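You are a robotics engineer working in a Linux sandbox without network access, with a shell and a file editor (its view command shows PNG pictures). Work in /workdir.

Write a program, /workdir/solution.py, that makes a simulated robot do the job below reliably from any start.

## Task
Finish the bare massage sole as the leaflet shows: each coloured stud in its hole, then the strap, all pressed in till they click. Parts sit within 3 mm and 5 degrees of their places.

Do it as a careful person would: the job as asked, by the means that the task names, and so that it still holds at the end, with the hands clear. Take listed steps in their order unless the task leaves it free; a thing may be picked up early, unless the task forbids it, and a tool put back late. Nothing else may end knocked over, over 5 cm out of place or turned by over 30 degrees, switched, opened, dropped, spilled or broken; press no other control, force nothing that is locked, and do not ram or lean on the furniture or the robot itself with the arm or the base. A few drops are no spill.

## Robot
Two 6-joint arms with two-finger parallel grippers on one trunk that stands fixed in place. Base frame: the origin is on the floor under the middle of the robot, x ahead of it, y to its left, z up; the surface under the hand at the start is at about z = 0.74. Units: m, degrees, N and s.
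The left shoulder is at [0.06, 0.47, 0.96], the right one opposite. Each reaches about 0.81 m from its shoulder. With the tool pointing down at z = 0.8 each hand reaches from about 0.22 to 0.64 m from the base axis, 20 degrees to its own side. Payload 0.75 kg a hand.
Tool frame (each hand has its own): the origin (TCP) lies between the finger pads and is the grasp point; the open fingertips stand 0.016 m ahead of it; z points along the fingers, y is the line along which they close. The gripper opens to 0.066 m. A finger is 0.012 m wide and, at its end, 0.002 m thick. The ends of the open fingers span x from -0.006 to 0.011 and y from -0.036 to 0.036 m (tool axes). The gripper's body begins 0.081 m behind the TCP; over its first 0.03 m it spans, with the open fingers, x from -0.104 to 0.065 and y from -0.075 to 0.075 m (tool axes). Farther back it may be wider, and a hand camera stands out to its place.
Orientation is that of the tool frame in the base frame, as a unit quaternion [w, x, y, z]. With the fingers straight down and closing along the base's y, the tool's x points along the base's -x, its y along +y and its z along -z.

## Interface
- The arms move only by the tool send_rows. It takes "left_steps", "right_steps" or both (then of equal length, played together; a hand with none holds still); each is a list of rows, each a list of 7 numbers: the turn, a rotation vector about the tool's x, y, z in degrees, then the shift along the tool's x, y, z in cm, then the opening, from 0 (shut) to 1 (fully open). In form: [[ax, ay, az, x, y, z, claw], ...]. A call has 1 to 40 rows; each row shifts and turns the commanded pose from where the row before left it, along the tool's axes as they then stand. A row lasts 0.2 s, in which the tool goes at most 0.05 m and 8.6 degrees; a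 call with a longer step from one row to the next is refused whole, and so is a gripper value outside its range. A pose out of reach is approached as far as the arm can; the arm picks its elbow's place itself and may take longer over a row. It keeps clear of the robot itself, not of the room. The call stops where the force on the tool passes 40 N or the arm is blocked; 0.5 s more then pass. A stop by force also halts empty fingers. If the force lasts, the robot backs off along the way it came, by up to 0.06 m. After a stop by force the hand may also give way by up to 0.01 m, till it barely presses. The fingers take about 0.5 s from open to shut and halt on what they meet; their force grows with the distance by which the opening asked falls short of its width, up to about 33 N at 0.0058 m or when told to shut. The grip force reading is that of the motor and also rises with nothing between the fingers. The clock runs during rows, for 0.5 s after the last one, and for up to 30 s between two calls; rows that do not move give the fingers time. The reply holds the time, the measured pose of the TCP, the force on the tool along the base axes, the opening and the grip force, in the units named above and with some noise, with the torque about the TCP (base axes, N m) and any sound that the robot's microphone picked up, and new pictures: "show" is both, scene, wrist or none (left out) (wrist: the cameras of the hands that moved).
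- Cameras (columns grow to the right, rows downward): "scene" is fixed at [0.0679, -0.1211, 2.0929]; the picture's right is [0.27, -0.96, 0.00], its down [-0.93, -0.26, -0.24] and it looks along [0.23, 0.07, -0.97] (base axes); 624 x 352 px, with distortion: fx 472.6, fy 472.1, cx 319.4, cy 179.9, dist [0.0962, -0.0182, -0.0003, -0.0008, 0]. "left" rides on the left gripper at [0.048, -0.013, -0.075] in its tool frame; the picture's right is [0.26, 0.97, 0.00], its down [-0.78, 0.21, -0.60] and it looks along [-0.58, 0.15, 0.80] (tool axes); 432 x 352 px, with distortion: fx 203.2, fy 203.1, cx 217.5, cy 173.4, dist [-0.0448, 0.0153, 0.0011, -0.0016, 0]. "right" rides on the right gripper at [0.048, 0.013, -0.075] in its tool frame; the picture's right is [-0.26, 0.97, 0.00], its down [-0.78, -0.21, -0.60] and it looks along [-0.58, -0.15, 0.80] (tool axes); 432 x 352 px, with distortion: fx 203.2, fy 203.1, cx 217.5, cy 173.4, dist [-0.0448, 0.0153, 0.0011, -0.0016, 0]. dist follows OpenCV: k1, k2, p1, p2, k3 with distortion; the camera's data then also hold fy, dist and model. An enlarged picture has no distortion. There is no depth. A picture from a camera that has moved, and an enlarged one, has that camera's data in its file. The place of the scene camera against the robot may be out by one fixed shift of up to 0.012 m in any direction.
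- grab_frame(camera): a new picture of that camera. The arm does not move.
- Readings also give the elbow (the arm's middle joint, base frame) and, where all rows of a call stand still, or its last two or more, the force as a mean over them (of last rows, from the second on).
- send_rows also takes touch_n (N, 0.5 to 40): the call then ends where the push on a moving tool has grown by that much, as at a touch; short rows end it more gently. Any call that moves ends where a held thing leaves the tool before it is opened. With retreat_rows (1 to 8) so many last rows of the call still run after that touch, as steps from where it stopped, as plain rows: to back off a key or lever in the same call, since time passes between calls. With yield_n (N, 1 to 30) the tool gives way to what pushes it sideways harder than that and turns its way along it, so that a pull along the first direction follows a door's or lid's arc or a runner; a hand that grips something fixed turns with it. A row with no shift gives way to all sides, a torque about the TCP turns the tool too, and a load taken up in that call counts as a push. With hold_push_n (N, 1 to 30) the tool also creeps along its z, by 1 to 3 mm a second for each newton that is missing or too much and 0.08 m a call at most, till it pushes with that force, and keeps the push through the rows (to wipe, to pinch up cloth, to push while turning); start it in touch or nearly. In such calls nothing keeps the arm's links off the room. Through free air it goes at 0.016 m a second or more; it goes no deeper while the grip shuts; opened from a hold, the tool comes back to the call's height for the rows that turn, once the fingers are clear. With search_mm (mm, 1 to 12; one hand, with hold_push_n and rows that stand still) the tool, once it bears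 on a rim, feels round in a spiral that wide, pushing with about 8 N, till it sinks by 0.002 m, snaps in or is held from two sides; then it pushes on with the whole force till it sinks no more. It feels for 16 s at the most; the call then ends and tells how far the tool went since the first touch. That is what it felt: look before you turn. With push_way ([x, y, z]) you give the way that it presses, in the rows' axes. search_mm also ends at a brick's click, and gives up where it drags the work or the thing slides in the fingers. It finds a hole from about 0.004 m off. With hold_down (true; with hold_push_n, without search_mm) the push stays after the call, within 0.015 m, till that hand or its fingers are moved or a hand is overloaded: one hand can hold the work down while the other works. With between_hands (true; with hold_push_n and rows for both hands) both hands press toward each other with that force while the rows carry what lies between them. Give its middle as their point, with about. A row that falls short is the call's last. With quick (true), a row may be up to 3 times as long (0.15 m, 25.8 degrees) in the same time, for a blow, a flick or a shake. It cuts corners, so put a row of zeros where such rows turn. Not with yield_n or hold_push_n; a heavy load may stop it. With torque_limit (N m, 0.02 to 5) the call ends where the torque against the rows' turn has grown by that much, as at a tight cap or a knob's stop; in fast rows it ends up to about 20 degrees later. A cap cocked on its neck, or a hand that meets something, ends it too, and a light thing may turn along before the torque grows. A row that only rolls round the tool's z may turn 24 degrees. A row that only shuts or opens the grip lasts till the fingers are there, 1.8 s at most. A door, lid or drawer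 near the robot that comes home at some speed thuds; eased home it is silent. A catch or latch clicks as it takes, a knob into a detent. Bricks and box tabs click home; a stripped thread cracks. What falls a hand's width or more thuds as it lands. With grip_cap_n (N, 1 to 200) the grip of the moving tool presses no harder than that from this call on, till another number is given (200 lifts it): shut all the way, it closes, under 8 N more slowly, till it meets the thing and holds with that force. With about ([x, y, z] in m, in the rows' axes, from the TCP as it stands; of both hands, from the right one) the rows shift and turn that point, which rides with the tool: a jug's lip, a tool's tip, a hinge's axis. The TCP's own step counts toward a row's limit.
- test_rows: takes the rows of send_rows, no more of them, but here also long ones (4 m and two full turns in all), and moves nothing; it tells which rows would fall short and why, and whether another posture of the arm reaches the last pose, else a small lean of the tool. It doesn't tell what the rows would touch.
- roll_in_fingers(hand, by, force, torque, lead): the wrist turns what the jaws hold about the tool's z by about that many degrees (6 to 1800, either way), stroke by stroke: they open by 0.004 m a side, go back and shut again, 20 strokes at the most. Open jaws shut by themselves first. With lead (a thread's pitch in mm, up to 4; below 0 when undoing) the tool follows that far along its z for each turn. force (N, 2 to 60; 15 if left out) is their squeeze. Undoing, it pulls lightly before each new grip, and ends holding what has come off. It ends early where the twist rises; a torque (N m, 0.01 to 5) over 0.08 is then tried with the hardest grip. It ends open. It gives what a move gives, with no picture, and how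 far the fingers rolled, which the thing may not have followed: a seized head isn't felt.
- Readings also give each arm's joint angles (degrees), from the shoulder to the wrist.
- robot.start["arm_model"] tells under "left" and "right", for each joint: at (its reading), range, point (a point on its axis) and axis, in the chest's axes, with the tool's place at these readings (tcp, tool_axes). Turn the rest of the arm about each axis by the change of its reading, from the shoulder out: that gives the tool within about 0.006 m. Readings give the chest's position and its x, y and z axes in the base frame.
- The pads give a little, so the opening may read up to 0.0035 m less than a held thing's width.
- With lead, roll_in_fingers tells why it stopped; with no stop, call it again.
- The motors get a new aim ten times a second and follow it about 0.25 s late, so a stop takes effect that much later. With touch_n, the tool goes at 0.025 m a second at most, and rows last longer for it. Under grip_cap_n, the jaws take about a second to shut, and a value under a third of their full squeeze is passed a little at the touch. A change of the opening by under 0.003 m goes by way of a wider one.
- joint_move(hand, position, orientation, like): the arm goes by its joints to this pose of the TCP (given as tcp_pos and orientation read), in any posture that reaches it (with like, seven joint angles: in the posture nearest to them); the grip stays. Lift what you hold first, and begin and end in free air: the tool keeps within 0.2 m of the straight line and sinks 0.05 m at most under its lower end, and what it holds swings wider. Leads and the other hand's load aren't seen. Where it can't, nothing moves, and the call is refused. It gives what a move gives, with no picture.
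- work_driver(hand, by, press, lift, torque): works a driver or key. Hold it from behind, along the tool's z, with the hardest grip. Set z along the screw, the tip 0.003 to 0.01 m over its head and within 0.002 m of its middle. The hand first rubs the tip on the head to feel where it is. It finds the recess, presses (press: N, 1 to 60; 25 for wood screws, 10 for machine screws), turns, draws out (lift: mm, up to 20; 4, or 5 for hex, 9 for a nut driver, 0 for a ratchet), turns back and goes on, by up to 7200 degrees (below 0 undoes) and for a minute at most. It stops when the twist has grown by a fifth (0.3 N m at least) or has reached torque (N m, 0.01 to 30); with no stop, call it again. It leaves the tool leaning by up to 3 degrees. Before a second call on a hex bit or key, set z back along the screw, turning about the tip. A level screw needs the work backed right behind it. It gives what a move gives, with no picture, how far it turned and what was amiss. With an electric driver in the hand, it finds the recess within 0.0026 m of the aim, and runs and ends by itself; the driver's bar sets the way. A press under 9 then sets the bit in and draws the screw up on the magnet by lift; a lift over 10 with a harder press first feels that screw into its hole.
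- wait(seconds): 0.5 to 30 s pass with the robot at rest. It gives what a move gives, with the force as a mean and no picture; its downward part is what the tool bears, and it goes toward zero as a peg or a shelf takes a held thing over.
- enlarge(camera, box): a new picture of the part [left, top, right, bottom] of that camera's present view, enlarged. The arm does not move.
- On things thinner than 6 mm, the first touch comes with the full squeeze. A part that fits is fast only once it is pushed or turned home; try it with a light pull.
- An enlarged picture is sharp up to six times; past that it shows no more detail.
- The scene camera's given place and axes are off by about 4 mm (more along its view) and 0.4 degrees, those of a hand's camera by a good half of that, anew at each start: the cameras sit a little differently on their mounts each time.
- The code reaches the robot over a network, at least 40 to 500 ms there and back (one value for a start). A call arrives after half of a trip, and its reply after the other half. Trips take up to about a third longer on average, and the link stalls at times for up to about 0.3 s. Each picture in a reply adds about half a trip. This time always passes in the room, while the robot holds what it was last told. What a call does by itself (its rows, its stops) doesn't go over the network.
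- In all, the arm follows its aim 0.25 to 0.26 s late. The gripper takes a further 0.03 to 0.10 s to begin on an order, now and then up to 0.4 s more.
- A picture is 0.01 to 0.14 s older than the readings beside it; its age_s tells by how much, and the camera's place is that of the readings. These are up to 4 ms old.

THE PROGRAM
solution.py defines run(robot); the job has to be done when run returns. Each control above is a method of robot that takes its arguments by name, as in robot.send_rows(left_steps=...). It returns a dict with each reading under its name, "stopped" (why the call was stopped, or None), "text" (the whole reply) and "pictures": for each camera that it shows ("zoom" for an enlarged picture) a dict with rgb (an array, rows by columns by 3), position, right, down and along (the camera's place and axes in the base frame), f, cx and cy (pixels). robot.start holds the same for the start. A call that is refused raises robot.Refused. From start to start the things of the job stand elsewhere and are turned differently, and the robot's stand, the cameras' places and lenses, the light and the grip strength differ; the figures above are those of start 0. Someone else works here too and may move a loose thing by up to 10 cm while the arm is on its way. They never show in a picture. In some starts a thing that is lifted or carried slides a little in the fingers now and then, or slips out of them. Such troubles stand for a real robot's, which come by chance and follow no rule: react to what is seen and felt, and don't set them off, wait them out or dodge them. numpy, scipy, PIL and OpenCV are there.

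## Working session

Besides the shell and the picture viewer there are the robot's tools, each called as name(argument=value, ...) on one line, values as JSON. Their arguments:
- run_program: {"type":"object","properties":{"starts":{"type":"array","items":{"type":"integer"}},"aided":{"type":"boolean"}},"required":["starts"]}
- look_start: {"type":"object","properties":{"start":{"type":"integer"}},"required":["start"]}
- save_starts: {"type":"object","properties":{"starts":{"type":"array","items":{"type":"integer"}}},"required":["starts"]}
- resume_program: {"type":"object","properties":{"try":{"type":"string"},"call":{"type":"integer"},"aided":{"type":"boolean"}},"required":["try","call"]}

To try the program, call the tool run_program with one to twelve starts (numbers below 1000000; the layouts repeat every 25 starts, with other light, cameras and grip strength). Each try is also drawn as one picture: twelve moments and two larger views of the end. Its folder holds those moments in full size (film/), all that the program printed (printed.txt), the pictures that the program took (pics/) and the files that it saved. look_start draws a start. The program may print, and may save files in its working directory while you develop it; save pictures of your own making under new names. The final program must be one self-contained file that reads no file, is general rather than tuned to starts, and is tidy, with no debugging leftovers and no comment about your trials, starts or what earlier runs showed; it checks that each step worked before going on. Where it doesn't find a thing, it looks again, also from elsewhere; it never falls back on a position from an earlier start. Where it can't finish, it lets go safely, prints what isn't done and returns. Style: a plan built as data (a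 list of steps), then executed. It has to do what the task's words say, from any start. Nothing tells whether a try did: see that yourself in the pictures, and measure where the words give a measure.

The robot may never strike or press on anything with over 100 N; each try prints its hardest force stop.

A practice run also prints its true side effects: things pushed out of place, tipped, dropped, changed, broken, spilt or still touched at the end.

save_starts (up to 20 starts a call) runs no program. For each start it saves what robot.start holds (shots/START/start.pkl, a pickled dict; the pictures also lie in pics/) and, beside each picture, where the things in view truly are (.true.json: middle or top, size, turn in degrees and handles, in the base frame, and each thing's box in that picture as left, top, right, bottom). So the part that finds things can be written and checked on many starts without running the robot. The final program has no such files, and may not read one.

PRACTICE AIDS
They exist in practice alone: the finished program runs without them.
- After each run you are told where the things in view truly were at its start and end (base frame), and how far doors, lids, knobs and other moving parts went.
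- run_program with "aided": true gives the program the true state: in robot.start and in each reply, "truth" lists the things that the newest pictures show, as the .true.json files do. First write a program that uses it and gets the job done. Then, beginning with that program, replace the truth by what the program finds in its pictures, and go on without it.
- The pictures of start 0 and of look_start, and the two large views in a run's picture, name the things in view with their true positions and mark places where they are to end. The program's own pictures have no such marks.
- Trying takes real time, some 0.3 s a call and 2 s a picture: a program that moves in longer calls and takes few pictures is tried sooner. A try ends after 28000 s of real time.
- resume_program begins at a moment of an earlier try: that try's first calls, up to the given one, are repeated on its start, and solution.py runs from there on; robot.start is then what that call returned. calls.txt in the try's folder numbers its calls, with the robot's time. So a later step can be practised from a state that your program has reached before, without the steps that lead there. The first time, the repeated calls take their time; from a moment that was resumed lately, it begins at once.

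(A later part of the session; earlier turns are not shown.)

```bash
cd /workdir && cat src/p2_view.py src/p3_holes.py src/p4_things.py
```

```text
# ---------------------------------------------------------------- pictures

# Ranges of hue, saturation and lightness.
COLOURS = {
    "red": ((-25, 11), (0.38, 1), (0.15, 9)),
    "yellow": ((37.5, 62), (0.5, 1), (0.18, 9)),
    "green": ((100, 158), (0.17, 1), (0.15, 9)),
    "white": ((10, 85), (0.055, 0.24), (0.85, 9)),
    "bright": ((-60, 300), (0, 0.22), (1.22, 9)),
    "pale": ((-60, 300), (0, 0.3), (0.4, 9)),
    "strap": ((3, 26), (0.17, 0.68), (0.08, 0.88)),
    "wood": ((22, 40), (0.27, 0.66), (0.75, 9)),
    "teal": ((162, 205), (0.35, 1), (0.15, 9)),
    "table": ((-60, 300), (0, 0.14), (0.72, 1.22)),
}


class View:
    """An undistorted picture with the corrected pose of the camera that took it."""

    fingers = ()

    def __init__(self, picture, camera):
        self.camera = camera
        self.focal = np.array([picture["f"], picture.get("fy", picture["f"])])
        self.middle = np.array([picture["cx"], picture["cy"]])
        self.rgb = np.asarray(picture["rgb"], np.float32)
        if "dist" in picture:
            matrix = np.vstack([np.column_stack([np.diag(self.focal), self.middle]), UP])
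            self.rgb = cv2.undistort(self.rgb, matrix, np.array(picture["dist"], float))
        self.size = np.array(self.rgb.shape[1::-1])
        u, _, v = np.linalg.svd(np.column_stack([picture[k] for k in ("right", "down", "along")]))
        self.told = np.array(picture["position"]), u @ v
        self.update()

    def update(self):
        self.origin, self.axes = self.camera.correct_camera(*self.told)

    def project(self, points):
        local = (points - self.origin) @ self.axes
        return local[..., :2] / np.maximum(local[..., 2:], MM) * self.focal + self.middle

    def rays(self, pixels):
        return at_height((pixels - self.middle) / self.focal, 1.0) @ self.axes.T

    def on_level(self, pixels, z):
        rays = self.rays(pixels)
        return self.origin + rays * (z - self.origin[2]) / np.minimum(rays[..., 2:], -1e-3)

    def margin(self, pixels):
        return np.minimum(pixels, self.size - 1 - pixels).min(-1)

    def scale(self, point):
        """Pixels to a millimetre at that point."""
        return self.focal[0] * MM / max((point - self.origin) @ self.axes[:, 2], 0.02)

    def silhouette(self, parts):
        mask = np.zeros(self.size[::-1], np.uint8)
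        for part in parts:
            cv2.fillConvexPoly(mask, cv2.convexHull(np.int32(np.round(self.project(part)))), 1)
        return mask

    def colours(self):
        """Where each colour shows, judged against the grey of the table."""
        balanced = cv2.GaussianBlur(self.rgb, (0, 0), 1.0) / np.float32(self.camera.table_colour)
        hue, strength, light = cv2.split(cv2.cvtColor(balanced, cv2.COLOR_RGB2HSV))
        hue = (hue + 60) % 360 - 60
        return {name: (hue >= h0) & (hue <= h1) & (strength >= s0) & (strength <= s1) & (light > l0) & (light < l1)
                for name, ((h0, h1), (s0, s1), (l0, l1)) in COLOURS.items()}


def sample(image, pixels):
    return cv2.remap(image, np.float32(pixels), None, cv2.INTER_LINEAR, borderMode=cv2.BORDER_REPLICATE)


# The part of the table that is mapped, in cells of 1 mm: rows along x, columns along y.
MAP_CORNER, MAP_SHAPE = np.array([0.18, -0.52]), (640, 960)


def map_points(z, step=1):
    return at_height(np.moveaxis(np.indices(MAP_SHAPE)[:, ::step, ::step], 0, -1) * MM + MAP_CORNER, z)


def cells(points):
    index = np.clip(np.round((points[..., :2] - MAP_CORNER) / MM).astype(int), 0, np.array(MAP_SHAPE) - 1)
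    return index[..., 0], index[..., 1]


def disc(diameter):
    return cv2.getStructuringElement(cv2.MORPH_ELLIPSE, (int(diameter) | 1,) * 2)


def morph(mask, operation, diameter):
    return cv2.morphologyEx(np.uint8(mask), operation, disc(diameter)) > 0


def patches(mask, least_area):
    """The connected patches of a mask as arrays of pixels, largest first."""
    labels, _ = ndimage.label(mask)
    found = [np.argwhere(labels[box] == number)[:, ::-1] + (box[1].start, box[0].start)
             for number, box in enumerate(ndimage.find_objects(labels), 1)]
    return sorted((pixels for pixels in found if len(pixels) >= least_area), key=len, reverse=True)


def colour_patches(top, colour, ignored=False):
    """The patches of a colour in an overhead view that are no smaller than a stud and no longer than three."""
    radius = head_radius(colour) / MM
    mask = ndimage.binary_fill_holes(morph(top.colours[colour], cv2.MORPH_CLOSE, 3)) > ignored
    return [pixels for pixels in patches(morph(mask, cv2.MORPH_OPEN, 7), 0.8 * radius ** 2)
            if max(cv2.minAreaRect(np.float32(pixels))[1]) < 7 * radius]


def hull_mask(pixels):
    return cv2.fillConvexPoly(np.zeros(MAP_SHAPE, np.uint8), cv2.convexHull(np.int32(pixels)), 1) > 0


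class Overhead(View):
    """Pictures from one standpoint redrawn as seen straight down, a pixel to each map cell at height z."""

    def __init__(self, views, z):
        points, total, weight = map_points(z), 0, 0
        for view in views:
            pixels = view.project(points)
            share = np.float32(np.clip(view.margin(pixels), 0, 10))[..., None]
            total, weight = total + share * sample(view.rgb, pixels), weight + share
        self.rgb, self.covered = total / np.maximum(weight, 1e-3), weight[..., 0] > 0
        self.camera = views[0].camera
        self.origin, self.axes = views[0].origin, np.array([[0, 1, 0], [1, 0, 0], [0, 0, -1.0]])
        self.focal = np.full(2, (self.origin[2] - z) / MM)
        self.middle = (self.origin[:2] - MAP_CORNER)[::-1] / MM
        self.size = np.array(MAP_SHAPE[::-1])


class SceneCamera:
    def __init__(self, link):
        self.link, self.errors, self.table_colour = link, np.zeros(6), np.full(3, 90.0)
        self.whole = View(link.start["pictures"]["scene"], self)

    def correct_camera(self, position, axes):
        return position + self.errors[:3], turn(self.errors[3:]) @ axes

    def tiles(self):
        """Overlapping enlargements that cover the mapped area."""
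        points = map_points(TABLE, 10)[4:-4, 3:-3].reshape(-1, 3)
        pixels = self.whole.project(points)
        pixels = pixels[self.whole.margin(pixels) > 0]
        size = np.round(self.whole.size * min(0.5, MM * self.whole.focal[0] / norm(points.mean(0) - self.whole.origin)))
        low, high = pixels.min(0), pixels.max(0) - size
        counts = np.ceil(np.maximum(high - low, 0) / (size - 12)).astype(int) + 1
        views = []
        for corner in itertools.product(*map(np.linspace, low, high, counts)):
            corner = np.clip(np.round(corner), 0, self.whole.size - size)
            if (abs(pixels - corner - size / 2) < size / 2 - 6).all(1).any():
                box = [int(v) for v in (*corner, *(corner + size))]
                views.append(View(self.link.call("enlarge", camera="scene", box=box)["pictures"]["zoom"], self))
        return views


# ---------------------------------------------------------------- holes and calibration

def find_holes(views, z):
    """Middles of the small dark round spots on an even ground, taken to lie at height z."""
    top = Overhead(views, z)
    grey = cv2.GaussianBlur(top.rgb.mean(2), (0, 0), 0.7)
    rim = np.uint8(abs(norm(np.moveaxis(np.indices((17, 17)) - 8, 0, -1)) - 7.2) < 0.6)
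    core, darkest, lightest = cv2.dilate(grey, disc(3)), cv2.erode(grey, rim), cv2.dilate(grey, rim)
    spots = (core < 0.75 * darkest) & (darkest > 0.62 * lightest)
    offsets = np.moveaxis(np.indices((15, 15)) - 7.0, 0, -1)
    inner, outer = norm(offsets) < 6.5, abs(norm(offsets) - 7.5) < 0.8
    found = []
    for middle in cv2.connectedComponentsWithStats(np.uint8(spots))[3][1:]:
        for _ in range(2):
            patch = sample(grey, middle + offsets)
            ground = np.median(patch[outer])
            depth = (ground - patch) / max(ground - np.median(patch[norm(offsets) < 2.5]), 1e-3)
            weight = np.clip(depth - 0.25, 1e-6, 0.4) * inner
            middle = middle + np.tensordot(weight, offsets) / weight.sum()
        point = top.on_level(middle, z)
        steep = unit(top.origin - point)[2] > 0.3
        if steep and 16 < weight.sum() / 0.4 < 95 and all(norm(point - other) > 6 * MM for other in found):
            found.append(point)
    return np.array(found).reshape(-1, 3)


def find_marks(views, mark, z):
    """Where holes, or the heads of studs of one colour, show on a surface at height z."""
    if mark == "hole":
        return find_holes(views, z)
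    top = Overhead(views, z + 7 * MM)
    return [top.on_level(pixels.mean(0), z + 7 * MM) for pixels in colour_patches(top, mark)]


class Plate:
    """A flat thing that is known by its pattern of holes and of what is fitted in them: the sole or the rack."""

    def __init__(self, pattern, outline, top):
        self.pattern, self.outline, self.top = pattern, outline, top
        self.place = None
        self.marks = np.full(len(pattern), "hole", object)

    def points(self, local, place=None):
        x, y, yaw = self.place if place is None else place
        return at_height(local, 0.0) @ about(2, yaw).T + (x, y, self.top)

    def frame(self):
        return self.points(np.zeros(2)), about(2, self.place[2])

    def holes(self, place=None):
        return self.points(self.pattern, place)

    def open_holes(self, place=None):
        return self.holes(place)[self.marks == "hole"]

    def body(self):
        rim = self.points(self.outline)
        return np.vstack([rim, at_height(rim, TABLE)])

    def depth_inside(self, point):
        rim = np.float32(self.points(self.outline)[:, :2] / MM)
        return cv2.pointPolygonTest(rim, tuple(point[:2] / MM), True) * MM

    def search(self, views):
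        """Set the place at which most of the marks meet those in the views; tells if enough of them do."""
        pairs = [(number, *point[:2]) for mark in set(self.marks) for point in find_marks(views, mark, self.top)
                 for number in np.flatnonzero(self.marks == mark)]
        if not pairs:
            return False
        numbers, found, best = np.array(pairs)[:, 0].astype(int), np.array(pairs)[:, 1:], (-1, None, None)
        for yaw in sorted(np.arange(-180, 180, 1.5) * DEG, key=abs):
            shifts = found - self.holes((0, 0, yaw))[numbers, :2]
            votes = cKDTree(shifts).query_ball_point(shifts, 3.5 * MM, return_length=True)
            if self.place is not None:
                votes = votes + 0.5 * (norm(shifts - self.place[:2]) < 0.01)
            if votes.max() > best[0]:
                best = votes.max(), np.r_[shifts[votes.argmax()], yaw], norm(shifts - shifts[votes.argmax()]) < 6 * MM
        log('    search', best[0], 'of', len(self.marks))  #D
        if best[0] < 7:
            return False
        noise = np.where(self.marks[numbers] == "hole", 0.5 * MM, 2 * MM)[:, None]
        self.place = least_squares(lambda place: ((self.holes(place)[numbers, :2] - found) / noise)[best[2]].ravel(),
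                                   best[1], loss="soft_l1").x
        return True

    def correct(self, view, target, least, doubt):
        """Correct the place by the holes in a view, above all by those near the target, if so many show."""
        found = find_holes([view], self.top)[:, :2]

        def expected(place):
            return self.open_holes(place)[:, :2]

        doubt = doubt * np.array([1, 1, 0.5 * DEG / MM])
        numbers, matches = pair_up(expected(self.place), slopes(expected, self.place), np.diag(doubt ** 2),
                                   found, 0.7 * MM)
        log('    plate', len(numbers), 'of', len(found), 'least', least)  #D
        if len(numbers) < least:
            return False
        noise = 0.2 * MM + 0.01 * norm(found[matches] - target[:2])[:, None]
        before = self.holes()  #D
        self.place = least_squares(lambda place: np.r_[((expected(place)[numbers] - found[matches]) / noise).ravel(),
                                                       (place - self.place) / doubt], self.place, loss="soft_l1").x
        log('    shifted', (self.holes() - before)[norm(before - target).argmin(), :2] / MM, 'res', norm(expected(self.place)[numbers] - found[matches]) / MM)  #D
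        return True


def slopes(function, x, step=1e-5):
    return np.stack([(function(x + d) - function(x - d)) / (2 * step) for d in np.eye(len(x)) * step], -1)


def pair_up(expected, jacobian, covariance, found, noise):
    """The largest set of (expected, found) pairs that one change of the unknowns explains."""
    def misfits(change, spread):
        gaps = found - (expected + jacobian @ change)[:, None]
        sure = np.linalg.inv(jacobian @ spread @ jacobian.transpose(0, 2, 1) + noise ** 2 * np.eye(2))
        return gaps, sure, np.einsum("nmi,nij,nmj->nm", gaps, sure, gaps)

    best = 0, []
    for i, j in np.argwhere(misfits(np.zeros(len(covariance)), covariance)[2] < 12):
        change, spread, pairs, score = np.zeros(len(covariance)), covariance, [], 0
        gaps, sure, misfit = misfits(change, spread)
        while misfit[i, j] < 12 and not (not pairs and (i, j) in best[1]):
            pairs.append((i, j))
            score += 12 - misfit[i, j]
            gain = spread @ jacobian[i].T @ sure[i]
            change, spread = change + gain @ gaps[i, j], spread - gain @ jacobian[i] @ spread
            gaps, sure, misfit = misfits(change, spread)
            rows, columns = zip(*pairs)
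            misfit[rows, :] = misfit[:, columns] = np.inf
            i, j = np.unravel_index(np.argmin(misfit - np.log(np.linalg.det(sure))[:, None] + 99 * (misfit > 12)), misfit.shape)
        if score > best[0]:
            best = score, pairs
    return np.array(best[1], int).reshape(-1, 2).T


ARM_DOUBT = np.r_[np.array([0.6, 0.8, 0.8, 2.5, 2.5, 2.5]) * DEG, np.array([5, 5, 4, 2, 2, 2]) * MM, [0.3 * DEG] * 4]
SCENE_DOUBT = np.r_[[10 * MM] * 3, [0.5 * DEG] * 3]
PLATE_DOUBT = np.array([20 * MM, 20 * MM, 2 * DEG])


class Calibration:
    """Makes arms and scene camera agree on where the holes of the sole and the rack are."""

    def __init__(self, plates):
        self.plates, self.sightings = plates, []

    def holes(self):
        return np.vstack([plate.holes() for plate in self.plates])

    def adjust(self, unknowns):
        """Fit (owner, attribute, expected value, doubt) entries to all sightings; gives their covariance."""
        prior, doubt = (np.concatenate([u[k] for u in unknowns]) for k in (2, 3))

        def misfit(x):
            for (owner, name, _, size), part in zip(unknowns, np.split(x, np.cumsum([len(u[3]) for u in unknowns]))):
                setattr(owner, name, part)
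            holes, parts = self.holes(), [(x - prior) / doubt]
            for view, numbers, pixels in self.sightings:
                view.update()
                gaps = (view.project(holes[numbers]) - pixels).ravel() / 0.5
                parts.append(gaps / (1 + gaps ** 2 / 4) ** 0.25)
            return np.concatenate(parts)

        fit = least_squares(misfit, np.concatenate([getattr(*u[:2]) for u in unknowns]), x_scale=doubt, max_nfev=8)
        misfit(fit.x)
        return np.linalg.inv(fit.jac.T @ fit.jac)

    def add(self, view, covariance):
        camera, holes, errors = view.camera, self.holes(), view.camera.errors
        found = view.project(find_holes([view], TABLE + 0.02))
        near = np.flatnonzero(view.margin(view.project(holes)) > -30)

        def expected(x):
            camera.errors = x
            view.update()
            return view.project(holes[near])

        if len(found) and len(near):
            jacobian = slopes(expected, errors)
            numbers, matches = pair_up(expected(errors), jacobian, covariance, found, 1.0)
            if len(numbers) >= 5:
                self.sightings.append((view, near[numbers], found[matches]))
                return True
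        return False

    def add_arm(self, arm, views):
        covariance, good = np.diag(ARM_DOUBT ** 2), 0
        for view in views:
            if self.add(view, covariance):
                covariance = 2 * self.adjust([(arm, "errors", np.zeros(16), ARM_DOUBT)]) + np.diag(ARM_DOUBT ** 2) / 50
                good += 1
        return good

    def finish(self, arms, scene, tiles):
        for tile in tiles:
            self.add(tile, np.diag(SCENE_DOUBT ** 2) / 4)
        self.adjust([(arm, "errors", np.zeros(16), ARM_DOUBT) for arm in arms]
                    + [(scene, "errors", np.zeros(6), SCENE_DOUBT)]
                    + [(plate, "place", plate.place, PLATE_DOUBT) for plate in self.plates])
        for tile in tiles:
            tile.update()


# ---------------------------------------------------------------- studs and strap

PEG_TIP, HEAD_FOOT, HEAD_TOP = 14.5 * MM, 4.5 * MM, 9.5 * MM  # from a stud's origin, the middle of its head's side
STRAP_PEG, STRAP_TOP, STRAP_WIDTH = 8 * MM, 64.8 * MM, 43.6 * MM  # its origin lies between its pegs' tips
PINCH_WIDTH = 5 * MM  # of its curved band between the flat pads


def head_radius(kind):
    return (12.45 if kind == "white" else 8.9) * MM


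def lathe(profile, count=32):
    angles = np.arange(count) * 2 * np.pi / count
    return np.vstack([at_height(np.column_stack([np.cos(angles), np.sin(angles)]) * r, z) for r, z in profile]) * MM


def arch(angle, out=0.0):
    """A point of the strap's band, or so many mm outside its middle layer."""
    across, up = (np.sign(share) * abs(share) ** 0.8 for share in (np.cos(angle), np.sin(angle)))
    return np.array([0, (42.5 + out) * across, 14 + (49.2 + out) * up]) * MM


@functools.cache
def shape(kind):
    """The convex parts of a stud or of the strap."""
    if kind != "strap":
        r = head_radius(kind) / MM
        return [lathe([(2.3, -14.5), (3.7, -13), (3.7, -4.5)]),
                lathe([(r - 0.4, -4.5), (r, -4.1), (r, 4.5), (0.866 * r, 7), (0.5 * r, 8.83), (0, 9.5)])]
    angles = np.linspace(0, np.pi, 17)
    band = [np.array([arch(angle, out) + (side * STRAP_WIDTH / 2, 0, 0)
                      for angle in pair for out in (-1.6, 1.6) for side in (-1, 1)])
            for pair in zip(angles, angles[1:])]
    feet = [np.array(list(itertools.product((-21.8, 21.8), (y - 4.5, y + 4.5), (8.2, 14)))) * MM for y in (-42.5, 42.5)]
    return band + feet + [lathe([(1.7, 0), (2.75, 1.3), (2.75, 8.2)], 12) + at_height(peg, 0) for peg in STRAP_PEGS]


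class Thing:
    def __init__(self, kind, position, axes=np.eye(3)):
        self.kind, self.position, self.axes = kind, position, axes

    def parts(self):
        return [part @ self.axes.T + self.position for part in shape(self.kind)]

    def middle(self):
        return self.position + self.axes[:, 2] * (STRAP_TOP / 2 if self.kind == "strap" else -2 * MM)

    def radius(self):
        return 0.06 if self.kind == "strap" else 0.015

    def tilt(self):
        return np.arccos(np.clip(self.axes[2, 2], -1, 1))

    def lowest(self):
        return min(part[:, 2].min() for part in self.parts())

    def changed(self, shift, rotation=(0, 0, 0)):
        return Thing(self.kind, self.position + shift, turn(rotation) @ self.axes)

    def laid_on(self, point):
        """The part lying on a surface, with its middle over that point of it."""
        return self.changed(at_height(point - self.middle(), point[2] - self.lowest()))

    def seen_from(self, position, axes):
        return Thing(self.kind, (self.position - position) @ axes, axes.T @ self.axes)

    def carried_by(self, position, axes):
        return Thing(self.kind, position + axes @ self.position, axes @ self.axes)


def resting(kind, point, tilt, yaw):
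    return Thing(kind, point, about(2, yaw) @ about(1, tilt)).laid_on(point)


def guess_strap(top, pixels, floor, tilts=(0,)):
    """The strap whose silhouette best covers these pixels of an overhead view, and how well."""
    best, middle = (0, None), pixels.mean(0)
    for tilt in tilts:
        for yaw in range(0, 360 if tilt == 90 else 180, 5):
            strap = resting("strap", at_height(top.on_level(middle, floor + 0.03), floor), tilt * DEG, yaw * DEG)
            moments = cv2.moments(top.silhouette(strap.parts()))
            if moments["m00"]:
                gap = middle - np.array([moments["m10"], moments["m01"]]) / moments["m00"]
                strap = strap.changed(at_height(gap[::-1] * MM, 0))
                shared = float(top.silhouette(strap.parts())[pixels[:, 1], pixels[:, 0]].sum())
                best = max(best, (shared / (moments["m00"] + len(pixels) - shared), strap), key=lambda b: b[0])
    return best
```

```bash
cd /workdir && cat src/p5_fit.py src/p6_bench.py src/p7_plan.py; cat wrap.py; cat sumlog.py
```

```text
# ---------------------------------------------------------------- fitting a part to pictures

DIRECTIONS = 16


class Evidence:
    """How much each spot of a view looks like the part's outline, for each way that the outline may face."""

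    def __init__(self, view, thing, relief=None):
        self.view, self.relief, self.scale = view, relief, view.scale(thing.middle())
        self.fingers = morph(view.silhouette(view.fingers), cv2.MORPH_DILATE, 1.6 * self.scale)
        blur = max(1.0, 0.2 * self.scale)
        image = cv2.GaussianBlur(view.rgb / np.float32(view.camera.table_colour), (0, 0), blur)
        gain = np.float32(2 * blur) / (cv2.GaussianBlur(image, (0, 0), 6 * blur) + 0.2)
        down, right = (slope * gain for slope in np.gradient(image, axis=(0, 1)))
        own, likely = (cv2.GaussianBlur(np.float32(view.colours[name]), (0, 0), 2 * blur)
                       for name in (thing.kind, "pale" if thing.kind == "white" else thing.kind))
        maps = []
        for angle in np.arange(DIRECTIONS) * 2 * np.pi / DIRECTIONS:
            c, s = float(np.cos(angle)), float(np.sin(angle))
            step = np.maximum(norm(right * c + down * s) - 1.3 * norm(down * c - right * s) - 0.01, 0)
            offset = np.int32(np.round(np.array([s, c]) * 4 * blur))
            inside, outside = np.roll(likely, offset, (0, 1)), np.roll(own, -offset, (0, 1))
            maps.append(step / (step + 0.06) * (0.25 + 0.75 * inside) * (1 - 0.6 * outside))
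        self.maps = np.array(maps)

    def widened(self):
        return np.array([(cv2.dilate(m, disc(1.2 * self.scale)) + cv2.dilate(m, disc(2.6 * self.scale))) / 2
                         for m in self.maps])

    def read(self, maps, pixels, normals):
        way = np.int32(np.round(heading(normals) * DIRECTIONS / (2 * np.pi))) % DIRECTIONS
        x, y = np.moveaxis(np.clip(np.int32(np.round(pixels)), 0, self.view.size - 1), -1, 0)
        return maps[way, y, x] * (self.view.margin(pixels) > 3)

    def outline(self, thing):
        """Points of the thing along the unhidden part of its outline, with their pixels and outward normals."""
        parts, points, normals = thing.parts(), [], []
        for part in parts:
            order = cv2.convexHull(np.float32(self.view.project(part)), returnPoints=False)[:, 0]
            corners = part[np.r_[order, order[0]]]
            sides = np.diff(self.view.project(corners), axis=0)
            run = np.r_[0, np.cumsum(norm(sides))]
            stops = np.arange(0.5, min(run[-1] / self.scale, 300)) * self.scale
            points.append(np.column_stack([np.interp(stops, run, values) for values in corners.T]))
            normals.append(unit(sides[np.searchsorted(run, stops) - 1, ::-1] * (1, -1)))
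        points, normals = np.vstack(points), np.vstack(normals)
        pixels = self.view.project(points)
        free = np.broadcast_to(~self.fingers & (self.view.silhouette(parts) == 0), self.maps.shape)
        keep = self.read(free, pixels + 2.5 * normals, normals)
        if self.relief:
            keep &= ~self.relief.hides(points, self.view.origin)
        return points[keep], pixels[keep], normals[keep]

    def gaps(self, thing, reach):
        """For each outline point: the way to the best edge nearby, how the pose changes it, and the edge's weight."""
        points, pixels, normals = self.outline(thing)
        offsets = np.linspace(-1, 1, 31)[:, None]
        profiles = self.read(self.maps, pixels + offsets[..., None] * reach * self.scale * normals, normals)
        profiles = profiles * (1 - 0.35 * offsets ** 2)
        peak = abs(offsets - offsets[profiles.argmax(0), 0]) * reach < 0.4
        shares = np.maximum(profiles - 0.85 * profiles.max(0), 0) * peak + 1e-9
        gaps = (shares * offsets).sum(0) / shares.sum(0) * reach * self.scale
        local = (points - self.view.origin) @ self.view.axes
        outward = np.column_stack([normals, -(normals * local[:, :2]).sum(1) / local[:, 2]]) @ self.view.axes.T
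        return (gaps * local[:, 2] / self.view.focal[0],
                np.hstack([outward, np.cross(points - thing.position, outward)]), profiles.max(0))


def refine(thing, evidence, doubt, frame=np.eye(3), reaches=(2, 1.5, 1, 0.7, 0.5)):
    """Move the thing onto the edges in the views; doubt limits its shift and its turn along the frame's axes."""
    basis, change, moved = np.kron(np.eye(2), frame) * doubt, np.zeros(6), thing
    for reach in reaches:
        gaps, slope, strength = (np.concatenate(x) for x in zip(*(e.gaps(moved, reach) for e in evidence)))
        slope, step = slope @ basis, np.zeros(6)
        for tolerance in np.array([1, 0.5, 0.3]) * reach * MM:
            weighted = slope.T * strength ** 2 / (1 + ((gaps - slope @ step) / tolerance) ** 2) / (0.25 * MM) ** 2
            step = np.linalg.solve(weighted @ slope + np.eye(6), weighted @ gaps - change)
        change = change + step
        moved = thing.changed(*np.split(basis @ change, 2))
    return moved


def support(thing, evidence):
    """The strength of the edge at each point of the thing's outline in the views."""
    return np.concatenate([e.gaps(thing, 0.4)[2] for e in evidence])


def likeness(thing, evidence):
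    strengths = support(thing, evidence)
    return strengths.sum() / (len(strengths) + 5)


def best_fit(guesses, shifts, evidence, doubt, frame=np.eye(3)):
    """Try each guess at each shift, refine the best few, and give the one that explains most edges."""
    ranked = []
    for guess in guesses:
        scores = np.zeros(len(shifts))
        for e in evidence:
            points, _, normals = e.outline(guess)
            stride = 1 + len(points) // 90
            pixels = e.view.project(points[::stride] + shifts[:, None])
            scores += (e.read(e.widened, pixels, normals[::stride]) - 0.3).sum(1) * stride
        ranked.append((scores.max(), guess.changed(shifts[scores.argmax()])))
    ranked.sort(key=lambda entry: -entry[0])
    fits = [refine(guess, evidence, doubt, frame) for _, guess in ranked[:8]]
    return max(fits, key=lambda fit: (support(fit, evidence) - 0.25).sum())


def fit_in_fingers(thing, evidence, pads, tool):
    """The pose of a held thing: much as it was, unless a slide between the pads explains the view far better."""
    kept = refine(thing, evidence, doubt_of((0.4, 0.4, 0.4), (0.7, 1.5, 0.7)), tool)
    rolls = (-6, -3, 0, 3, 6) if thing.kind == "strap" else (0,)
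    turns = [(tool[:, 1] * angle + thing.axes[:, 0] * roll) * DEG for angle in range(-40, 41, 5) for roll in rolls]
    guesses = [thing.changed((turn(by) - np.eye(3)) @ (thing.position - pads), by) for by in turns]
    slid = best_fit(guesses, grid(8)[:, [0, 2, 1]] @ tool.T, evidence, doubt_of((1, 0.5, 1), (1, 3, 1)), tool)
    log('    kept/slid', f'{likeness(kept, evidence):.2f} {likeness(slid, evidence):.2f}', (slid.position - thing.position) @ tool / MM, turn_of(slid.axes @ thing.axes.T) @ tool / DEG)  #D
    return slid if likeness(kept, evidence) < 0.65 * likeness(slid, evidence) else kept


def grid(reach, step=1.0):
    """Level shifts up to so many mm."""
    ticks = np.arange(-(reach // step), reach // step + 1) * step
    shifts = np.array(list(itertools.product(ticks, ticks, [0])))
    return shifts[norm(shifts) <= reach] * MM


def doubt_of(shift, rotation):
    return np.r_[np.broadcast_to(shift, 3) * MM, np.broadcast_to(rotation, 3) * DEG]


# ---------------------------------------------------------------- the bench

STAND_FRONT, STAND_TOP = 0.18, 0.835  # the plate that the robot stands on


def draw(heights, parts):
    for part in parts:
        hull = cv2.convexHull(np.int32(np.column_stack(cells(part)[::-1])))
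        x, y, w, h = cv2.boundingRect(hull)
        patch = cv2.fillConvexPoly(np.zeros((h, w), np.float32), hull - np.int32([x, y]), float(part[:, 2].max()))
        heights[y:y + h, x:x + w] = np.maximum(heights[y:y + h, x:x + w], patch)


class Relief:
    """The height of whatever stands on each cell of the table."""

    def __init__(self, heights):
        self.heights = heights  #D
        self.grown = {gap: cv2.dilate(heights, disc(2 * gap + 1)) for gap in (0, 1, 3, 6, 12)}

    def hides(self, points, eye, beside=0):
        path = points + np.multiply.outer(np.geomspace(2, 120, 32) * MM, unit(eye - points))
        return (self.grown[beside][cells(path)] > path[..., 2] + MM).any(0)

    def crowding(self, positions, axes, opening):
        """A cost for each pose of the hand that grows as it comes near to things."""
        cost = np.zeros(len(positions))
        fingers = np.vstack(finger_shapes(opening))
        for skin, tiers in ((fingers, ((0, -3, 15), (1, -1, 8), (3, -1, 2), (6, -1, 0.5))),
                            (HAND_SKIN, ((1, 0, 30), (3, 3, 6), (6, 6, 1.5), (12, 10, 0.5)))):
            points = positions[:, None] + skin @ axes.transpose(0, 2, 1)
            index = cells(points)
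            for beside, above, price in tiers:
                touching = (self.grown[beside][index] + above * MM > points[..., 2]).sum(1)
                cost += price * np.where(touching > 0, 1 + np.sqrt(touching) / 4, 0)
        return cost

    def under(self, thing):
        return self.grown[6][cells(np.vstack(thing.parts()))].max()

    def headroom(self, positions, axes, skin, floor=TABLE):
        points = positions[:, None] + skin @ axes.transpose(0, 2, 1)
        return (points[..., 2] - np.maximum(self.grown[12][cells(points)], floor)).min(1)


class Bench:
    """What is known of the table: sole, rack, loose and fitted parts, and things to keep clear of."""

    def __init__(self):
        self.sole = Plate(SOLE_HOLES, SOLE_OUTLINE, TABLE + 24 * MM)
        self.rack = Plate(RACK_HOLES, RACK_OUTLINE, TABLE + 14 * MM)
        self.loose, self.fitted = [], []
        self.clutter = np.full(MAP_SHAPE, TABLE, np.float32)
        self.foreign = np.zeros(MAP_SHAPE, bool)
        self.tabletop = np.zeros(MAP_SHAPE, bool)

    def seat(self, step):
        """The part of a step as it sits when pressed home."""
        kind, place = step
        rise = -STRAP_PEG if kind == "strap" else HEAD_FOOT
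        return Thing(kind, self.sole.points(np.array(place) * MM) + rise * UP, about(2, self.sole.place[2]))

    def note(self, step, fitted):
        self.fitted = [other for other in self.fitted if other != step] + [step] * fitted
        self.sole.marks[norm(SOLE_HOLES - np.array(step[1]) * MM) < MM] = step[0] if fitted else "hole"

    def relief(self, without=None):
        heights = self.clutter.copy()
        draw(heights, [plate.body() for plate in (self.sole, self.rack) if plate.place is not None])
        for thing in self.loose + [self.seat(step) for step in self.fitted]:
            if thing is not without:
                draw(heights, thing.parts())
        heights[:1 + round((STAND_FRONT - MAP_CORNER[0]) / MM) + 6] = STAND_TOP + 0.015
        return Relief(heights)

    def learn_table_colour(self, views):
        grid = np.moveaxis(np.mgrid[-135:136:5, -115:116:5], 0, -1)
        points = at_height(self.rack.points(grid[(abs(grid) > (108, 85)).any(2)] * MM), TABLE)
        colours = []
        for view in views:
            pixels = view.project(points)
            free = (view.margin(pixels) > 0) & (sample(view.silhouette(view.fingers), pixels[None])[0] == 0)
            colours.append(sample(view.rgb, pixels[None])[0][free])
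        colours = np.vstack(colours)
        colours = colours[colours.min(1) > 0.72 * colours.max(1)]
        views[0].camera.table_colour = np.median(colours[colours.sum(1) > np.quantile(colours.sum(1), 0.25)], 0)

    def map_clutter(self, top):
        """Find the finished slipper, the leaflet and whatever else has nothing to do with the job."""
        def on_map(mask, height):
            return sample(np.uint8(mask), top.project(map_points(TABLE + height))) > 0

        def raise_to(mask, height):
            self.clutter = np.maximum(self.clutter, np.float32(TABLE + mask * height))

        colours = top.colours
        self.clutter = np.full(MAP_SHAPE, TABLE, np.float32)
        plates = morph(top.silhouette([self.sole.body(), self.rack.body()]), cv2.MORPH_DILATE, 7)
        self.tabletop = hull_mask(np.vstack(patches(morph(on_map(colours["table"], 0), cv2.MORPH_OPEN, 9), 1500)))

        white = morph(colours["bright"], cv2.MORPH_OPEN, 5)
        leaflet = ~on_map(top.covered, 0) & (map_points(TABLE)[..., 0] > self.rack.place[0] + 0.2)
        for pixels in patches(morph(white, cv2.MORPH_CLOSE, 7), 1500):
            behind = top.on_level(pixels, TABLE)[:, 0].min() > self.rack.place[0] + 0.12
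            if behind and np.ptp(pixels[:, 0]) > 100:
                leaflet |= np.maximum.accumulate(on_map(hull_mask(pixels), 0), 0)
            else:
                raise_to(on_map(hull_mask(pixels), 0.012), 0.016)
        raise_to(leaflet, 0.03 + 2.5 * MM * np.cumsum(leaflet, 0))

        self.foreign = leaflet
        for pixels in patches(morph(colours["teal"], cv2.MORPH_CLOSE, 5), 600):
            self.foreign = self.foreign | hull_mask(pixels)
            board = morph(hull_mask(pixels), cv2.MORPH_DILATE, 7)
            board = on_map(board, 0.025) & on_map(board, 0.07)
            raise_to(board, 0.076)
            raise_to(morph(board, cv2.MORPH_DILATE, 21), 0.022)

        warm = (colours["wood"] | colours["strap"]) & ~plates & ~leaflet
        for pixels in patches(morph(morph(warm, cv2.MORPH_CLOSE, 3), cv2.MORPH_OPEN, 7), 800):
            area = hull_mask(pixels)
            wood = np.argwhere(morph(area & colours["wood"] & ~plates, cv2.MORPH_OPEN, 7))[:, ::-1]
            if len(wood) < 8000:
                raise_to(on_map(morph(area & colours["wood"], cv2.MORPH_OPEN, 7), 0.012), 0.014)
                continue
            slab = on_map(hull_mask(wood), 0.024)
            raise_to(slab, 0.025)
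            raise_to(morph(slab, cv2.MORPH_ERODE, 25), 0.04)
            self.foreign = self.foreign | slab
            for band in patches(morph(area & colours["strap"], cv2.MORPH_OPEN, 7), 2000)[:1]:
                draw(self.clutter, guess_strap(top, band, self.sole.top - STRAP_PEG)[1].parts())

    def floor_under(self, top, pixel, height):
        """The level on which a thing stands whose middle, that high above its foot, shows at this pixel."""
        for plate in (self.sole, self.rack):
            if plate.depth_inside(top.on_level(pixel, plate.top + height)) > 6 * MM:
                return plate.top
        return TABLE

    def spot_parts(self, top):
        """Loose studs and the loose strap in an overhead view; all are taken to stand upright."""
        def stud_at(colour, pixels):
            floor = self.floor_under(top, pixels.mean(0), 0.0)
            return Thing(colour, top.on_level(pixels.mean(0), max(floor + 8 * MM, TABLE + PEG_TIP)))

        found = []
        fitted = morph(top.silhouette([p for step in self.fitted for p in self.seat(step).parts()]), cv2.MORPH_DILATE, 7)
        for colour in ("white", "red", "green", "yellow"):
            for pixels in colour_patches(top, colour, fitted):
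                single = max(top.silhouette(stud_at(colour, pixels).parts()).sum(), 1)
                along = pixels @ np.linalg.eigh(np.cov(pixels.T))[1][:, 1]
                shares = np.array_split(pixels[np.argsort(along)], int(np.clip(len(pixels) / single + 0.5, 1, 3)))
                found += [stud_at(colour, share) for share in shares]
        for pixels in patches(morph(top.colours["strap"] & ~fitted, cv2.MORPH_OPEN, 5), 900):
            overlap, strap = guess_strap(top, pixels, self.floor_under(top, pixels.mean(0), 0.04), (0, 90, 180))
            if overlap > 0.55:
                found.append(strap)
        return [thing for thing in found if self.tabletop[cells(thing.position)]
                and not self.foreign[cells(thing.position)] and self.clutter[cells(thing.position)] < TABLE + 0.05]


# ---------------------------------------------------------------- choosing grips and routes

FINGERTIP = np.array([3.1, 0, 15.7]) * MM  # the middle of the fingers' ends
TIP_HALF_WIDTH = 5.3 * MM
REGRIP_COST, HOPELESS = 5.0, 90.0


class Grips:
    """Ways to hold a part: the hand's pose in the part's frame, the width held, and how ill it suits pushing."""

    def __init__(self, entries):
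        self.positions, self.axes, self.widths, self.pushing = map(np.array, zip(*entries))


def stud_grips(kind):
    for lean in np.arange(-180, 180, 5) * DEG:
        axes = attitude(0.0, lean)
        if abs(lean) < 57 * DEG:
            # The fingers' ends stay above the head's underside, so that the stud can be pushed home.
            aside = 1.8 * MM * np.clip(lean / (30 * DEG), -1, 1)
            depth = HEAD_FOOT - 1.8 * MM - (TIP_HALF_WIDTH - abs(aside)) * abs(np.sin(lean))
            position = -depth * UP - axes @ (FINGERTIP + (aside, 0, 0))
        else:
            position = -axes @ (FINGERTIP - 4.5 * MM * UP)
        yield position, axes, 2 * head_radius(kind), ((lean / DEG - 20) / 25) ** 2 + (lean / DEG / 33) ** 6
    for bank in (-np.pi / 2, np.pi / 2):
        # From end to end, for a stud that lies too close beside something.
        axes = attitude(0.0, 0.0, bank)
        yield (HEAD_TOP - PEG_TIP) / 2 * UP - axes @ (FINGERTIP - 5.5 * MM * UP), axes, HEAD_TOP + PEG_TIP, 40.0


def strap_grips():
    for angle, lean in itertools.product(np.arange(30, 151, 20) * DEG, np.arange(-60, 61, 7.5) * DEG):
        axes = attitude(np.pi / 2, lean)
        yield (arch(angle) - axes @ (FINGERTIP - 9 * MM * UP), axes, STRAP_WIDTH,
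               20 * abs(np.cos(angle)) + (lean / DEG / 25) ** 4)
    angles, dips = np.array([16, 27, 40, 65, 90]) * DEG, np.array([-45, -20, 0, 20, 34, 41, 48]) * DEG
    for angle, dip, way, side in itertools.product(angles, dips, (-1, 1), (-1, 1)):
        # One finger inside and one outside the band, coming in over its edge.
        down = unit(arch(angle - DEG) - arch(angle + DEG))
        along, closing = np.sin(dip) * down + (way * np.cos(dip), 0, 0), side * np.cross(down, (1, 0, 0))
        axes = np.column_stack([np.cross(closing, along), closing, along])
        tip = arch(angle) + 5.5 * MM * np.tan(dip) * down - (way * (STRAP_WIDTH / 2 - 11 * MM), 0, 0)
        yield tip - axes @ FINGERTIP, axes, PINCH_WIDTH, 40.0


@functools.cache
def grips_for(kind):
    return Grips(strap_grips() if kind == "strap" else stud_grips(kind))


def fingertip_presses():
    """Poses in which the lowest part of the shut fingers' ends bears on a point."""
    for lean in np.arange(-20, 46, 5) * DEG:
        axes, aside = attitude(0.0, lean), (TIP_HALF_WIDTH - MM) * np.clip(lean / (15 * DEG), -1, 1)
        yield -axes @ (FINGERTIP + (aside, 0, 0)), axes, 0.0, (lean / DEG / 20) ** 2


def opening_for(width):
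    return width + (18 if width < 0.01 else 9 if width < 0.03 else 14) * MM


def way_in(axes, width):
    """The side from which the fingers come to a grip: from above, but along themselves to pinch the band."""
    return -axes[:, 2] if width == PINCH_WIDTH else UP


class Handling:
    """For a part in one pose: the best pose of the hand for each arm and grip, and what it costs."""

    def __init__(self, thing, grips, arms, relief):
        count = 2 if thing.kind == "strap" else 36
        frames = thing.axes @ about(2, np.arange(count) * 2 * np.pi / count)
        axes = frames @ grips.axes[:, None]
        positions = thing.position + np.einsum("sij,gj->gsi", frames, grips.positions)
        costs = np.array([arm.strain(positions, axes) for arm in arms])
        costs += np.minimum(grips.pushing, 1)[:, None] / 2 + 6 * axes[..., 2, 1] ** 2
        costs += np.where(axes[..., 2, 2] < -0.45, 0, np.inf)
        for width in np.unique(grips.widths):
            chosen = np.isfinite(costs).any(0) & (grips.widths == width)[:, None]
            costs[:, chosen] += relief.crowding(positions[chosen], axes[chosen], opening_for(width))
        best = np.arange(len(positions)), costs.argmin(2)
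        self.costs, self.positions, self.axes = costs.min(2), positions[best], axes[best]


def stopovers(kind, rack, relief):
    """Poses on the free parts of the rack in which a part can be left to be gripped anew."""
    if kind == "strap":
        things = [resting(kind, point, 0.0, yaw) for yaw in np.arange(0, 180, 15) * DEG
                  for point in rack.points(np.array(list(itertools.product((-35, 0, 35), (-12, 12)))) * MM)]
        things = [strap for strap in things if cKDTree(rack.holes()).query(
            strap.position + at_height(STRAP_PEGS, 0) @ strap.axes.T)[0].min() > 9 * MM]
        things += [resting(kind, rack.points(np.zeros(2)), np.pi / 2, yaw) for yaw in np.arange(0, 360, 20) * DEG]
    else:
        things = [Thing(kind, hole + HEAD_FOOT * UP) for hole in rack.holes()]
        poses = [(180, 0), *itertools.product((47, 90) if kind == "white" else (90,), range(0, 360, 30))]
        things += [resting(kind, point, tilt * DEG, yaw * DEG) for tilt, yaw in poses
                   for point in rack.points(np.array([(-46, 23), (-46, -23), (0, -23)]) * MM)]
    return [thing for thing in things if relief.under(thing) < rack.top + MM]


class Route:
    """The cheapest way to bring a part to its seat, by way of the rack if one grip will not do."""

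    def __init__(self, thing, seat, arms, bench):
        self.relief, grips = bench.relief(without=thing), grips_for(thing.kind)
        start, end = (Handling(pose, grips, arms, self.relief) for pose in (thing, seat))
        end.costs += grips.pushing
        stations = [end]
        if (start.costs + end.costs).min() > start.costs.min() + end.costs.min() + REGRIP_COST - 1:
            stations += [Handling(pose, grips, arms, self.relief)
                         for pose in stopovers(thing.kind, bench.rack, self.relief)
                         if pose.tilt() < 0.1 or thing.tilt() > 0.1]
        costs = np.array([station.costs for station in stations])
        remaining = np.r_[0, np.full(len(stations) - 1, np.inf)]
        for _ in range(4):
            onward = (costs + remaining[:, None, None]).min(0)
            remaining[1:] = (costs[1:] + onward).min((1, 2), initial=np.inf) + REGRIP_COST
        best = np.unravel_index((start.costs + onward).argmin(), onward.shape)
        self.cost, self.arm, self.width = (start.costs + onward)[best], arms[best[0]], grips.widths[best[1]]
        self.position, self.axes = start.positions[best], start.axes[best]
        station = stations[(costs[:, best[0], best[1]] + remaining).argmin()]
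        self.held = thing.seen_from(self.position, self.axes)
        self.goal, self.direct = self.held.carried_by(station.positions[best], station.axes[best]), station is end




# ======== dev recorder (not part of the final program)
import pickle as _pk, time as _time, sys as _sys, traceback as _tb
np.set_printoptions(suppress=True,precision=1,linewidth=220)
_LOG=open('log.txt','w')
class _Rec:
    def __init__(s,robot):
        s._r=robot;s.start=robot.start;s.Refused=robot.Refused;s.f=open('rec.pkl','wb');s.n=0;s.last=robot.start;s.truth=robot.start.get('truth');s.t=0;s.put('start',{},robot.start)
    def put(s,name,kw,r):
        r=dict(r);r['pictures']={k:dict(p,rgb=cv2.imencode('.png',np.asarray(p['rgb']))[1]) for k,p in (r.get('pictures') or {}).items()}
        _pk.dump((name,kw,r),s.f);s.f.flush()
    def __getattr__(s,name):
        def call(**kw):
            r=getattr(s._r,name)(**kw);s.n+=1;s.last=r;s.put(name,kw,r);s.t=r.get('time_s',s.t)
            if r.get('pictures'): s.truth=r.get('truth')
            x=[l for l in r['text'].split('\n') if not l.startswith(('left_','right_','chest','time_s','left joints','right joints','stops so')) and 'times; it has' not in l and l]
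            if x and name!='grab_frame': log('      TEXT',' | '.join(x)[:260])
            return r
        return call
_REC=None
_SB=[0]
def log(*a):
    print(f'[{_REC.n if _REC else 0}]',*a,file=_LOG,flush=True)
    if a[0]=='STEP': _SB.append(0)
    _SB[-1]+=a[0]=='SETBACK'
    if a[0]=='SETBACK' and (_SB[-1]>=5 or sum(_SB)>=16): raise RuntimeError('dev cap')
_run=run
def run(robot):
    global _REC
    _REC=_Rec(robot) if type(robot).__name__!='Replay' else robot;t=_time.time()
    try: _run(_REC)
    except Exception as e: log(_tb.format_exc());print("CRASH",repr(e)[:150])
    finally: log('real',round(_time.time()-t),'cpu',round(_time.process_time()))
def dump(tag,thing,evidence,extra=None):
    def ev(e):
        v=e.view;h=e.relief.heights if e.relief else None
        return dict(rgb=cv2.imencode('.png',np.uint8(v.rgb))[1],focal=v.focal,middle=v.middle,origin=v.origin,axes=v.axes,fingers=v.fingers,table=v.camera.table_colour,
                    heights=None if h is None else cv2.imencode('.png',np.uint16((h-TABLE)*1e4+.5))[1])
    th=lambda t:(t.kind,t.position,t.axes)
    if isinstance(extra,list): extra=[th(t) for t in extra]
    with open('fits.pkl','ab') as f: _pk.dump((tag,_REC.n,th(thing),[ev(e) for e in evidence],extra,_REC.truth),f)
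def report(tag,fit,evidence,job):
    s=f'{tag} {fit.kind} {fit.position/MM} tilt {fit.tilt()/DEG:.1f} az {heading(fit.axes[:,0 if fit.kind=="strap" else 2])/DEG:.1f} like {[round(float(likeness(fit,[e])),2) for e in evidence]}'
    c=fit.position+fit.axes[:,2]*(.0325 if fit.kind=='strap' else -.0025)
    T=[t for t in (_REC.truth or []) if fit.kind in t['name']]
    if T:
        t=min(T,key=lambda t:norm(t['centre']-c));s+=f' | true-fit {(t["centre"]-c)/MM} tilt {t["tilt"]} yaw {t["yaw"]}'
    log(s)
import sys,re
bad='-b' in sys.argv
for d in [a for a in sys.argv[1:] if a[0]!='-']:
    L=open(d+'/log.txt').read().split('\n');o='';low=None;n=0;print('==',d,L[-2])
    for l in L:
        m=re.match(r'\[(\d+)\] +(\S+) ?(.*)',l)
        if not m: continue
        c,k,r=m.groups();v=lambda i=0:re.sub(r'\s+',' ',re.findall(r'\[([^\]]*)\]',r)[i].strip());z=lambda i=0:v(i).split()[-1]
        rd=lambda s:' '.join(str(round(float(x))) for x in s.replace(',','').split())
        if k=='lower': low=v();n+=1
        elif k=='inspect': o+=f"\n{c} {r[:3]} T{float(re.search(r'tilt (\S+)',r)[1]):.0f}"
        elif k=='route': x=r.split();o+=f" {x[1][0]}{x[3]}{'S' if x[5]=='True' else 'r'}{float(x[0]):.0f}"
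        elif k=='closed': o+=f" lo{n}({rd(low)})";n=0
        elif k=='moved':
            if max(abs(float(x)) for x in v().split())>1.8 or abs(float(v(1).split()[1]))>4: o+=f" MV({rd(v())}|{rd(v(1))})"
        elif k=='TEXT':
            if 'snap' in r: o+=' SNAP'
            if 'pop' in r: o+=' POP'
            if 'thud' in r: o+=' THUD'
        elif k=='sunk': o+=f" lo{n}({rd(low)}) s({rd(v())})";n=0
        elif k=='felt': o+=f" FELT({rd(v())})"
        elif k in('pushed','tipped'): o+=f" {k[0]}({rd(v())}|{rd(v(1))})"
        elif k=='risen':
            if abs(float(z()))>9: o+=f" UP({rd(v())})"
        elif k=='blocked': o+=f' BLK({rd(v())})'
        elif k=='SETBACK': o+=f' !!{r[:42]}'
    print('\n'.join(l for l in o.split('\n') if not bad or re.search('!!|MV|UP|THUD|POP|BLK|FELT.*FELT| t\\(',l)))
    print('  n: put',len(re.findall(r'[lr]\d+S\d',o)),'felt',o.count('FELT'),'pushed',o.count(' p('),'snap',o.count('SNAP'),'pop',o.count('POP'))
```

```bash
cd /workdir && ls runs | tail -12; python3 sumlog.py runs/029* | grep -E 'FELT|==|!!|MV' | cut -c1-330
```

```text
028_start105
028_start122
028_start132
028_start142
029_start128
029_start134
029_start136
029_start137
029_start138
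029_start146
029_start147
029_start150
== runs/029_start128 [509] real 1243 cpu 135
486 str T0 l30S7 lo3(0 1 -1) MV(-2 -1 4|0 -3 0) lo2(-3 -3 -1) s(-2 -3 8) SNAP FELT(-1 -3 3)
== runs/029_start134 [478] real 1193 cpu 141
70 whi T2 !!there is no white part where it was expect
249 gre T0 r15S0 lo4(-1 0 -3) lo4(0 0 1) s(0 -1 1) p(0 -1 1|5 3 12) p(-1 -1 1|5 4 14) p(-1 -2 1|15 10 18) !!the green part has not clicked, or has pop
412 yel T1 r45r12 lo3(0 -2 -1) lo4(1 0 -1) s(2 3 8) FELT(1 2 0)
== runs/029_start136 [474] real 1179 cpu 130
89 whi T89 l49S5 lo5(0 1 0) lo5(0 2 -1) s(2 -4 9) SNAP FELT(3 -4 1)
134 red T180 l45r15 lo4(0 -1 1) MV(-2 0 -2|0 25 0) !!stopped in row 14 (left hand): the force o lo4(0 0 1) s(0 0 1)
207 red T0 l25S1 lo4(-1 1 0) lo6(0 0 0) s(0 0 1) p(-1 0 0|16 -21 9) p(-2 1 0|17 -22 14) p(-3 3 0|-1 2 -1) !!the red part has not clicked, or has poppe
314 gre T1 l25S1 lo5(-1 0 -2) lo5(0 -1 -1) s(0 -1 1) p(0 0 1|10 -16 10) p(-1 1 1|5 -11 12) p(-2 3 1|14 -24 18) !!the green part has not clicked, or has pop
== runs/029_start137 [561] real 1374 cpu 156
202 gre T1 r20S0 lo4(0 0 -1) lo3(0 0 0) s(3 2 9) FELT(4 1 6) MV(-2 0 -1|0 0 0) lo3(-1 0 0) s(0 0 2) p(0 0 2|1 1 7) p(0 0 2|4 3 12) p(-1 -1 1|20 13 19) !!the green part has not clicked, or has pop
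251 gre T140 !!there is no green part where it was expect
321 gre T0 l40r12 lo3(-1 0 0) lo4(0 0 2) s(3 -4 10) FELT(0 -2 3)
== runs/029_start138 [533] real 1309 cpu 140
72 whi T47 r22S2 lo5(-1 0 -1) lo7(0 0 0) s(3 2 10) FELT(4 3 8) MV(-1 0 -2|0 14 0) !!the white part has slid in the fingers lo4(0 1 2) s(0 1 1)
162 red T1 r30S2 lo4(-2 0 -1) lo5(0 0 1) s(3 4 10) FELT(5 6 7) lo4(0 0 1) s(2 1 1) p(2 1 1|11 8 10) p(0 0 1|16 13 13) p(-2 -2 1|23 17 18) !!the red part has not clicked, or has poppe
296 gre T0 r15S0 lo4(0 0 1) lo4(-1 -1 -3) s(1 1 8) SNAP FELT(3 3 0)
318 gre T2 r25S2 lo6(-1 -1 -5) MV(0 0 5|0 -1 0) lo4(0 -1 -1) s(2 0 0) p(1 0 0|1 1 7) p(1 0 0|8 6 13) p(1 -1 0|16 14 18) !!the green part has not clicked, or has pop
362 gre T0 r30S3 lo3(-1 -1 1) lo3(0 0 1) s(2 4 8) FELT(1 3 2) SNAP p(0 0 0|4 4 10)
383 yel T1 r15S0 lo4(-1 -1 -1) lo3(0 0 2) s(4 2 10) SNAP FELT(-3 -9 0)
509 str T0 r8S0 lo3(0 0 1) MV(0 2 4|-1 2 0) lo3(0 -1 1) s(0 -1 2) p(0 0 1|10 10 10) SNAP p(-1 0 0|5 8 13) UP(4 7 17)
== runs/029_start146 [527] real 1279 cpu 147
86 whi T2 r25S2 lo4(-1 -2 -4) lo4(0 -2 -1) s(0 1 3) p(0 1 3|9 5 11) p(-1 1 3|12 6 14) p(-1 0 3|14 11 16) !!the white part has not clicked, or has pop
192 red T1 l40r8 lo3(0 -1 1) lo4(-1 0 0) s(3 -3 9) FELT(2 -3 2)
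275 gre T4 r15S0 lo4(0 -2 -2) lo4(-2 -1 -2) s(0 0 1) SNAP p(0 0 1|-2 0 8) POP !!the green part has not clicked, or has pop
347 gre T4 r15S0 lo4(-1 -1 -2) lo3(0 0 1) s(0 0 0) p(0 0 0|6 2 8) SNAP p(0 -1 -1|7 2 13) POP !!the green part has not clicked, or has pop
== runs/029_start147 [589] real 1408 cpu 192
117 whi T1 r15S0 lo3(0 -1 1) lo4(0 -1 -1) s(4 4 8) FELT(3 3 3) p(2 2 2|7 5 12) SNAP p(0 0 -1|9 4 10)
175 red T89 r49S7 lo4(-1 -1 1) MV(2 0 1|0 1 0) SNAP lo6(0 0 0) s(0 -1 1)
243 gre T1 r15S0 lo4(-2 0 -1) MV(4 0 1|0 -4 0) lo5(0 0 0) s(1 0 2) SNAP p(-2 -1 -2|3 0 8)
288 gre T0 r30S3 lo4(-1 -1 -3) lo3(-1 -1 -1) s(1 0 2) p(1 0 1|-1 1 11) p(0 -1 1|4 4 14) p(0 0 1|13 9 19) !!the green part has not clicked, or has pop
372 yel T90 !!there is no yellow part where it was expec
421 yel T88 r44r7 lo3(-2 0 0) MV(-4 0 0|0 -14 0) !!the yellow part has slid in the fingers lo3(0 0 1) s(0 1 0)
505 yel T180 r55r14 lo5(0 1 0) MV(-2 0 -2|0 0 1) lo3(1 1 1) s(0 0 1)
546 str T0 r43r8 lo5(0 0 0) MV(4 0 2|2 17 1) lo4(0 0 1) s(2 2 0)
565 str T0 r0S0 lo4(0 -1 -2) lo3(0 1 -1) s(0 3 7) SNAP FELT(-1 0 -1)
== runs/029_start150 [529] real 1339 cpu 165
209 red T0 l25S1 lo4(0 0 0) lo2(1 0 -1) s(3 -4 10) FELT(2 -3 5) MV(-3 0 -3|0 -4 0) lo3(0 1 -1) s(0 -2 2) p(0 -2 2|14 -20 12) p(0 -1 2|13 -16 16) p(0 -1 2|9 -13 21) !!the red part has not clicked, or has poppe
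283 gre T114 !!there is no green part where it was expect
310 gre T90 l50S6 lo4(0 0 -1) lo4(0 1 1) s(2 -4 10) FELT(1 0 4) p(-3 6 -1|-6 6 15) p(-6 9 0|11 -14 17) p(-9 12 0|7 -6 0) !!the green part has not clicked, or has pop
362 gre T1 r30S4 lo5(-1 -2 -1) SNAP lo3(-1 0 -1) s(1 0 1) POP !!the green part has not clicked, or has pop
503 str T0 r15S1 lo4(0 -2 -4) lo4(-1 0 -1) s(1 1 6) FELT(1 1 0) SNAP p(1 0 -1|9 8 12) UP(2 2 10)
```

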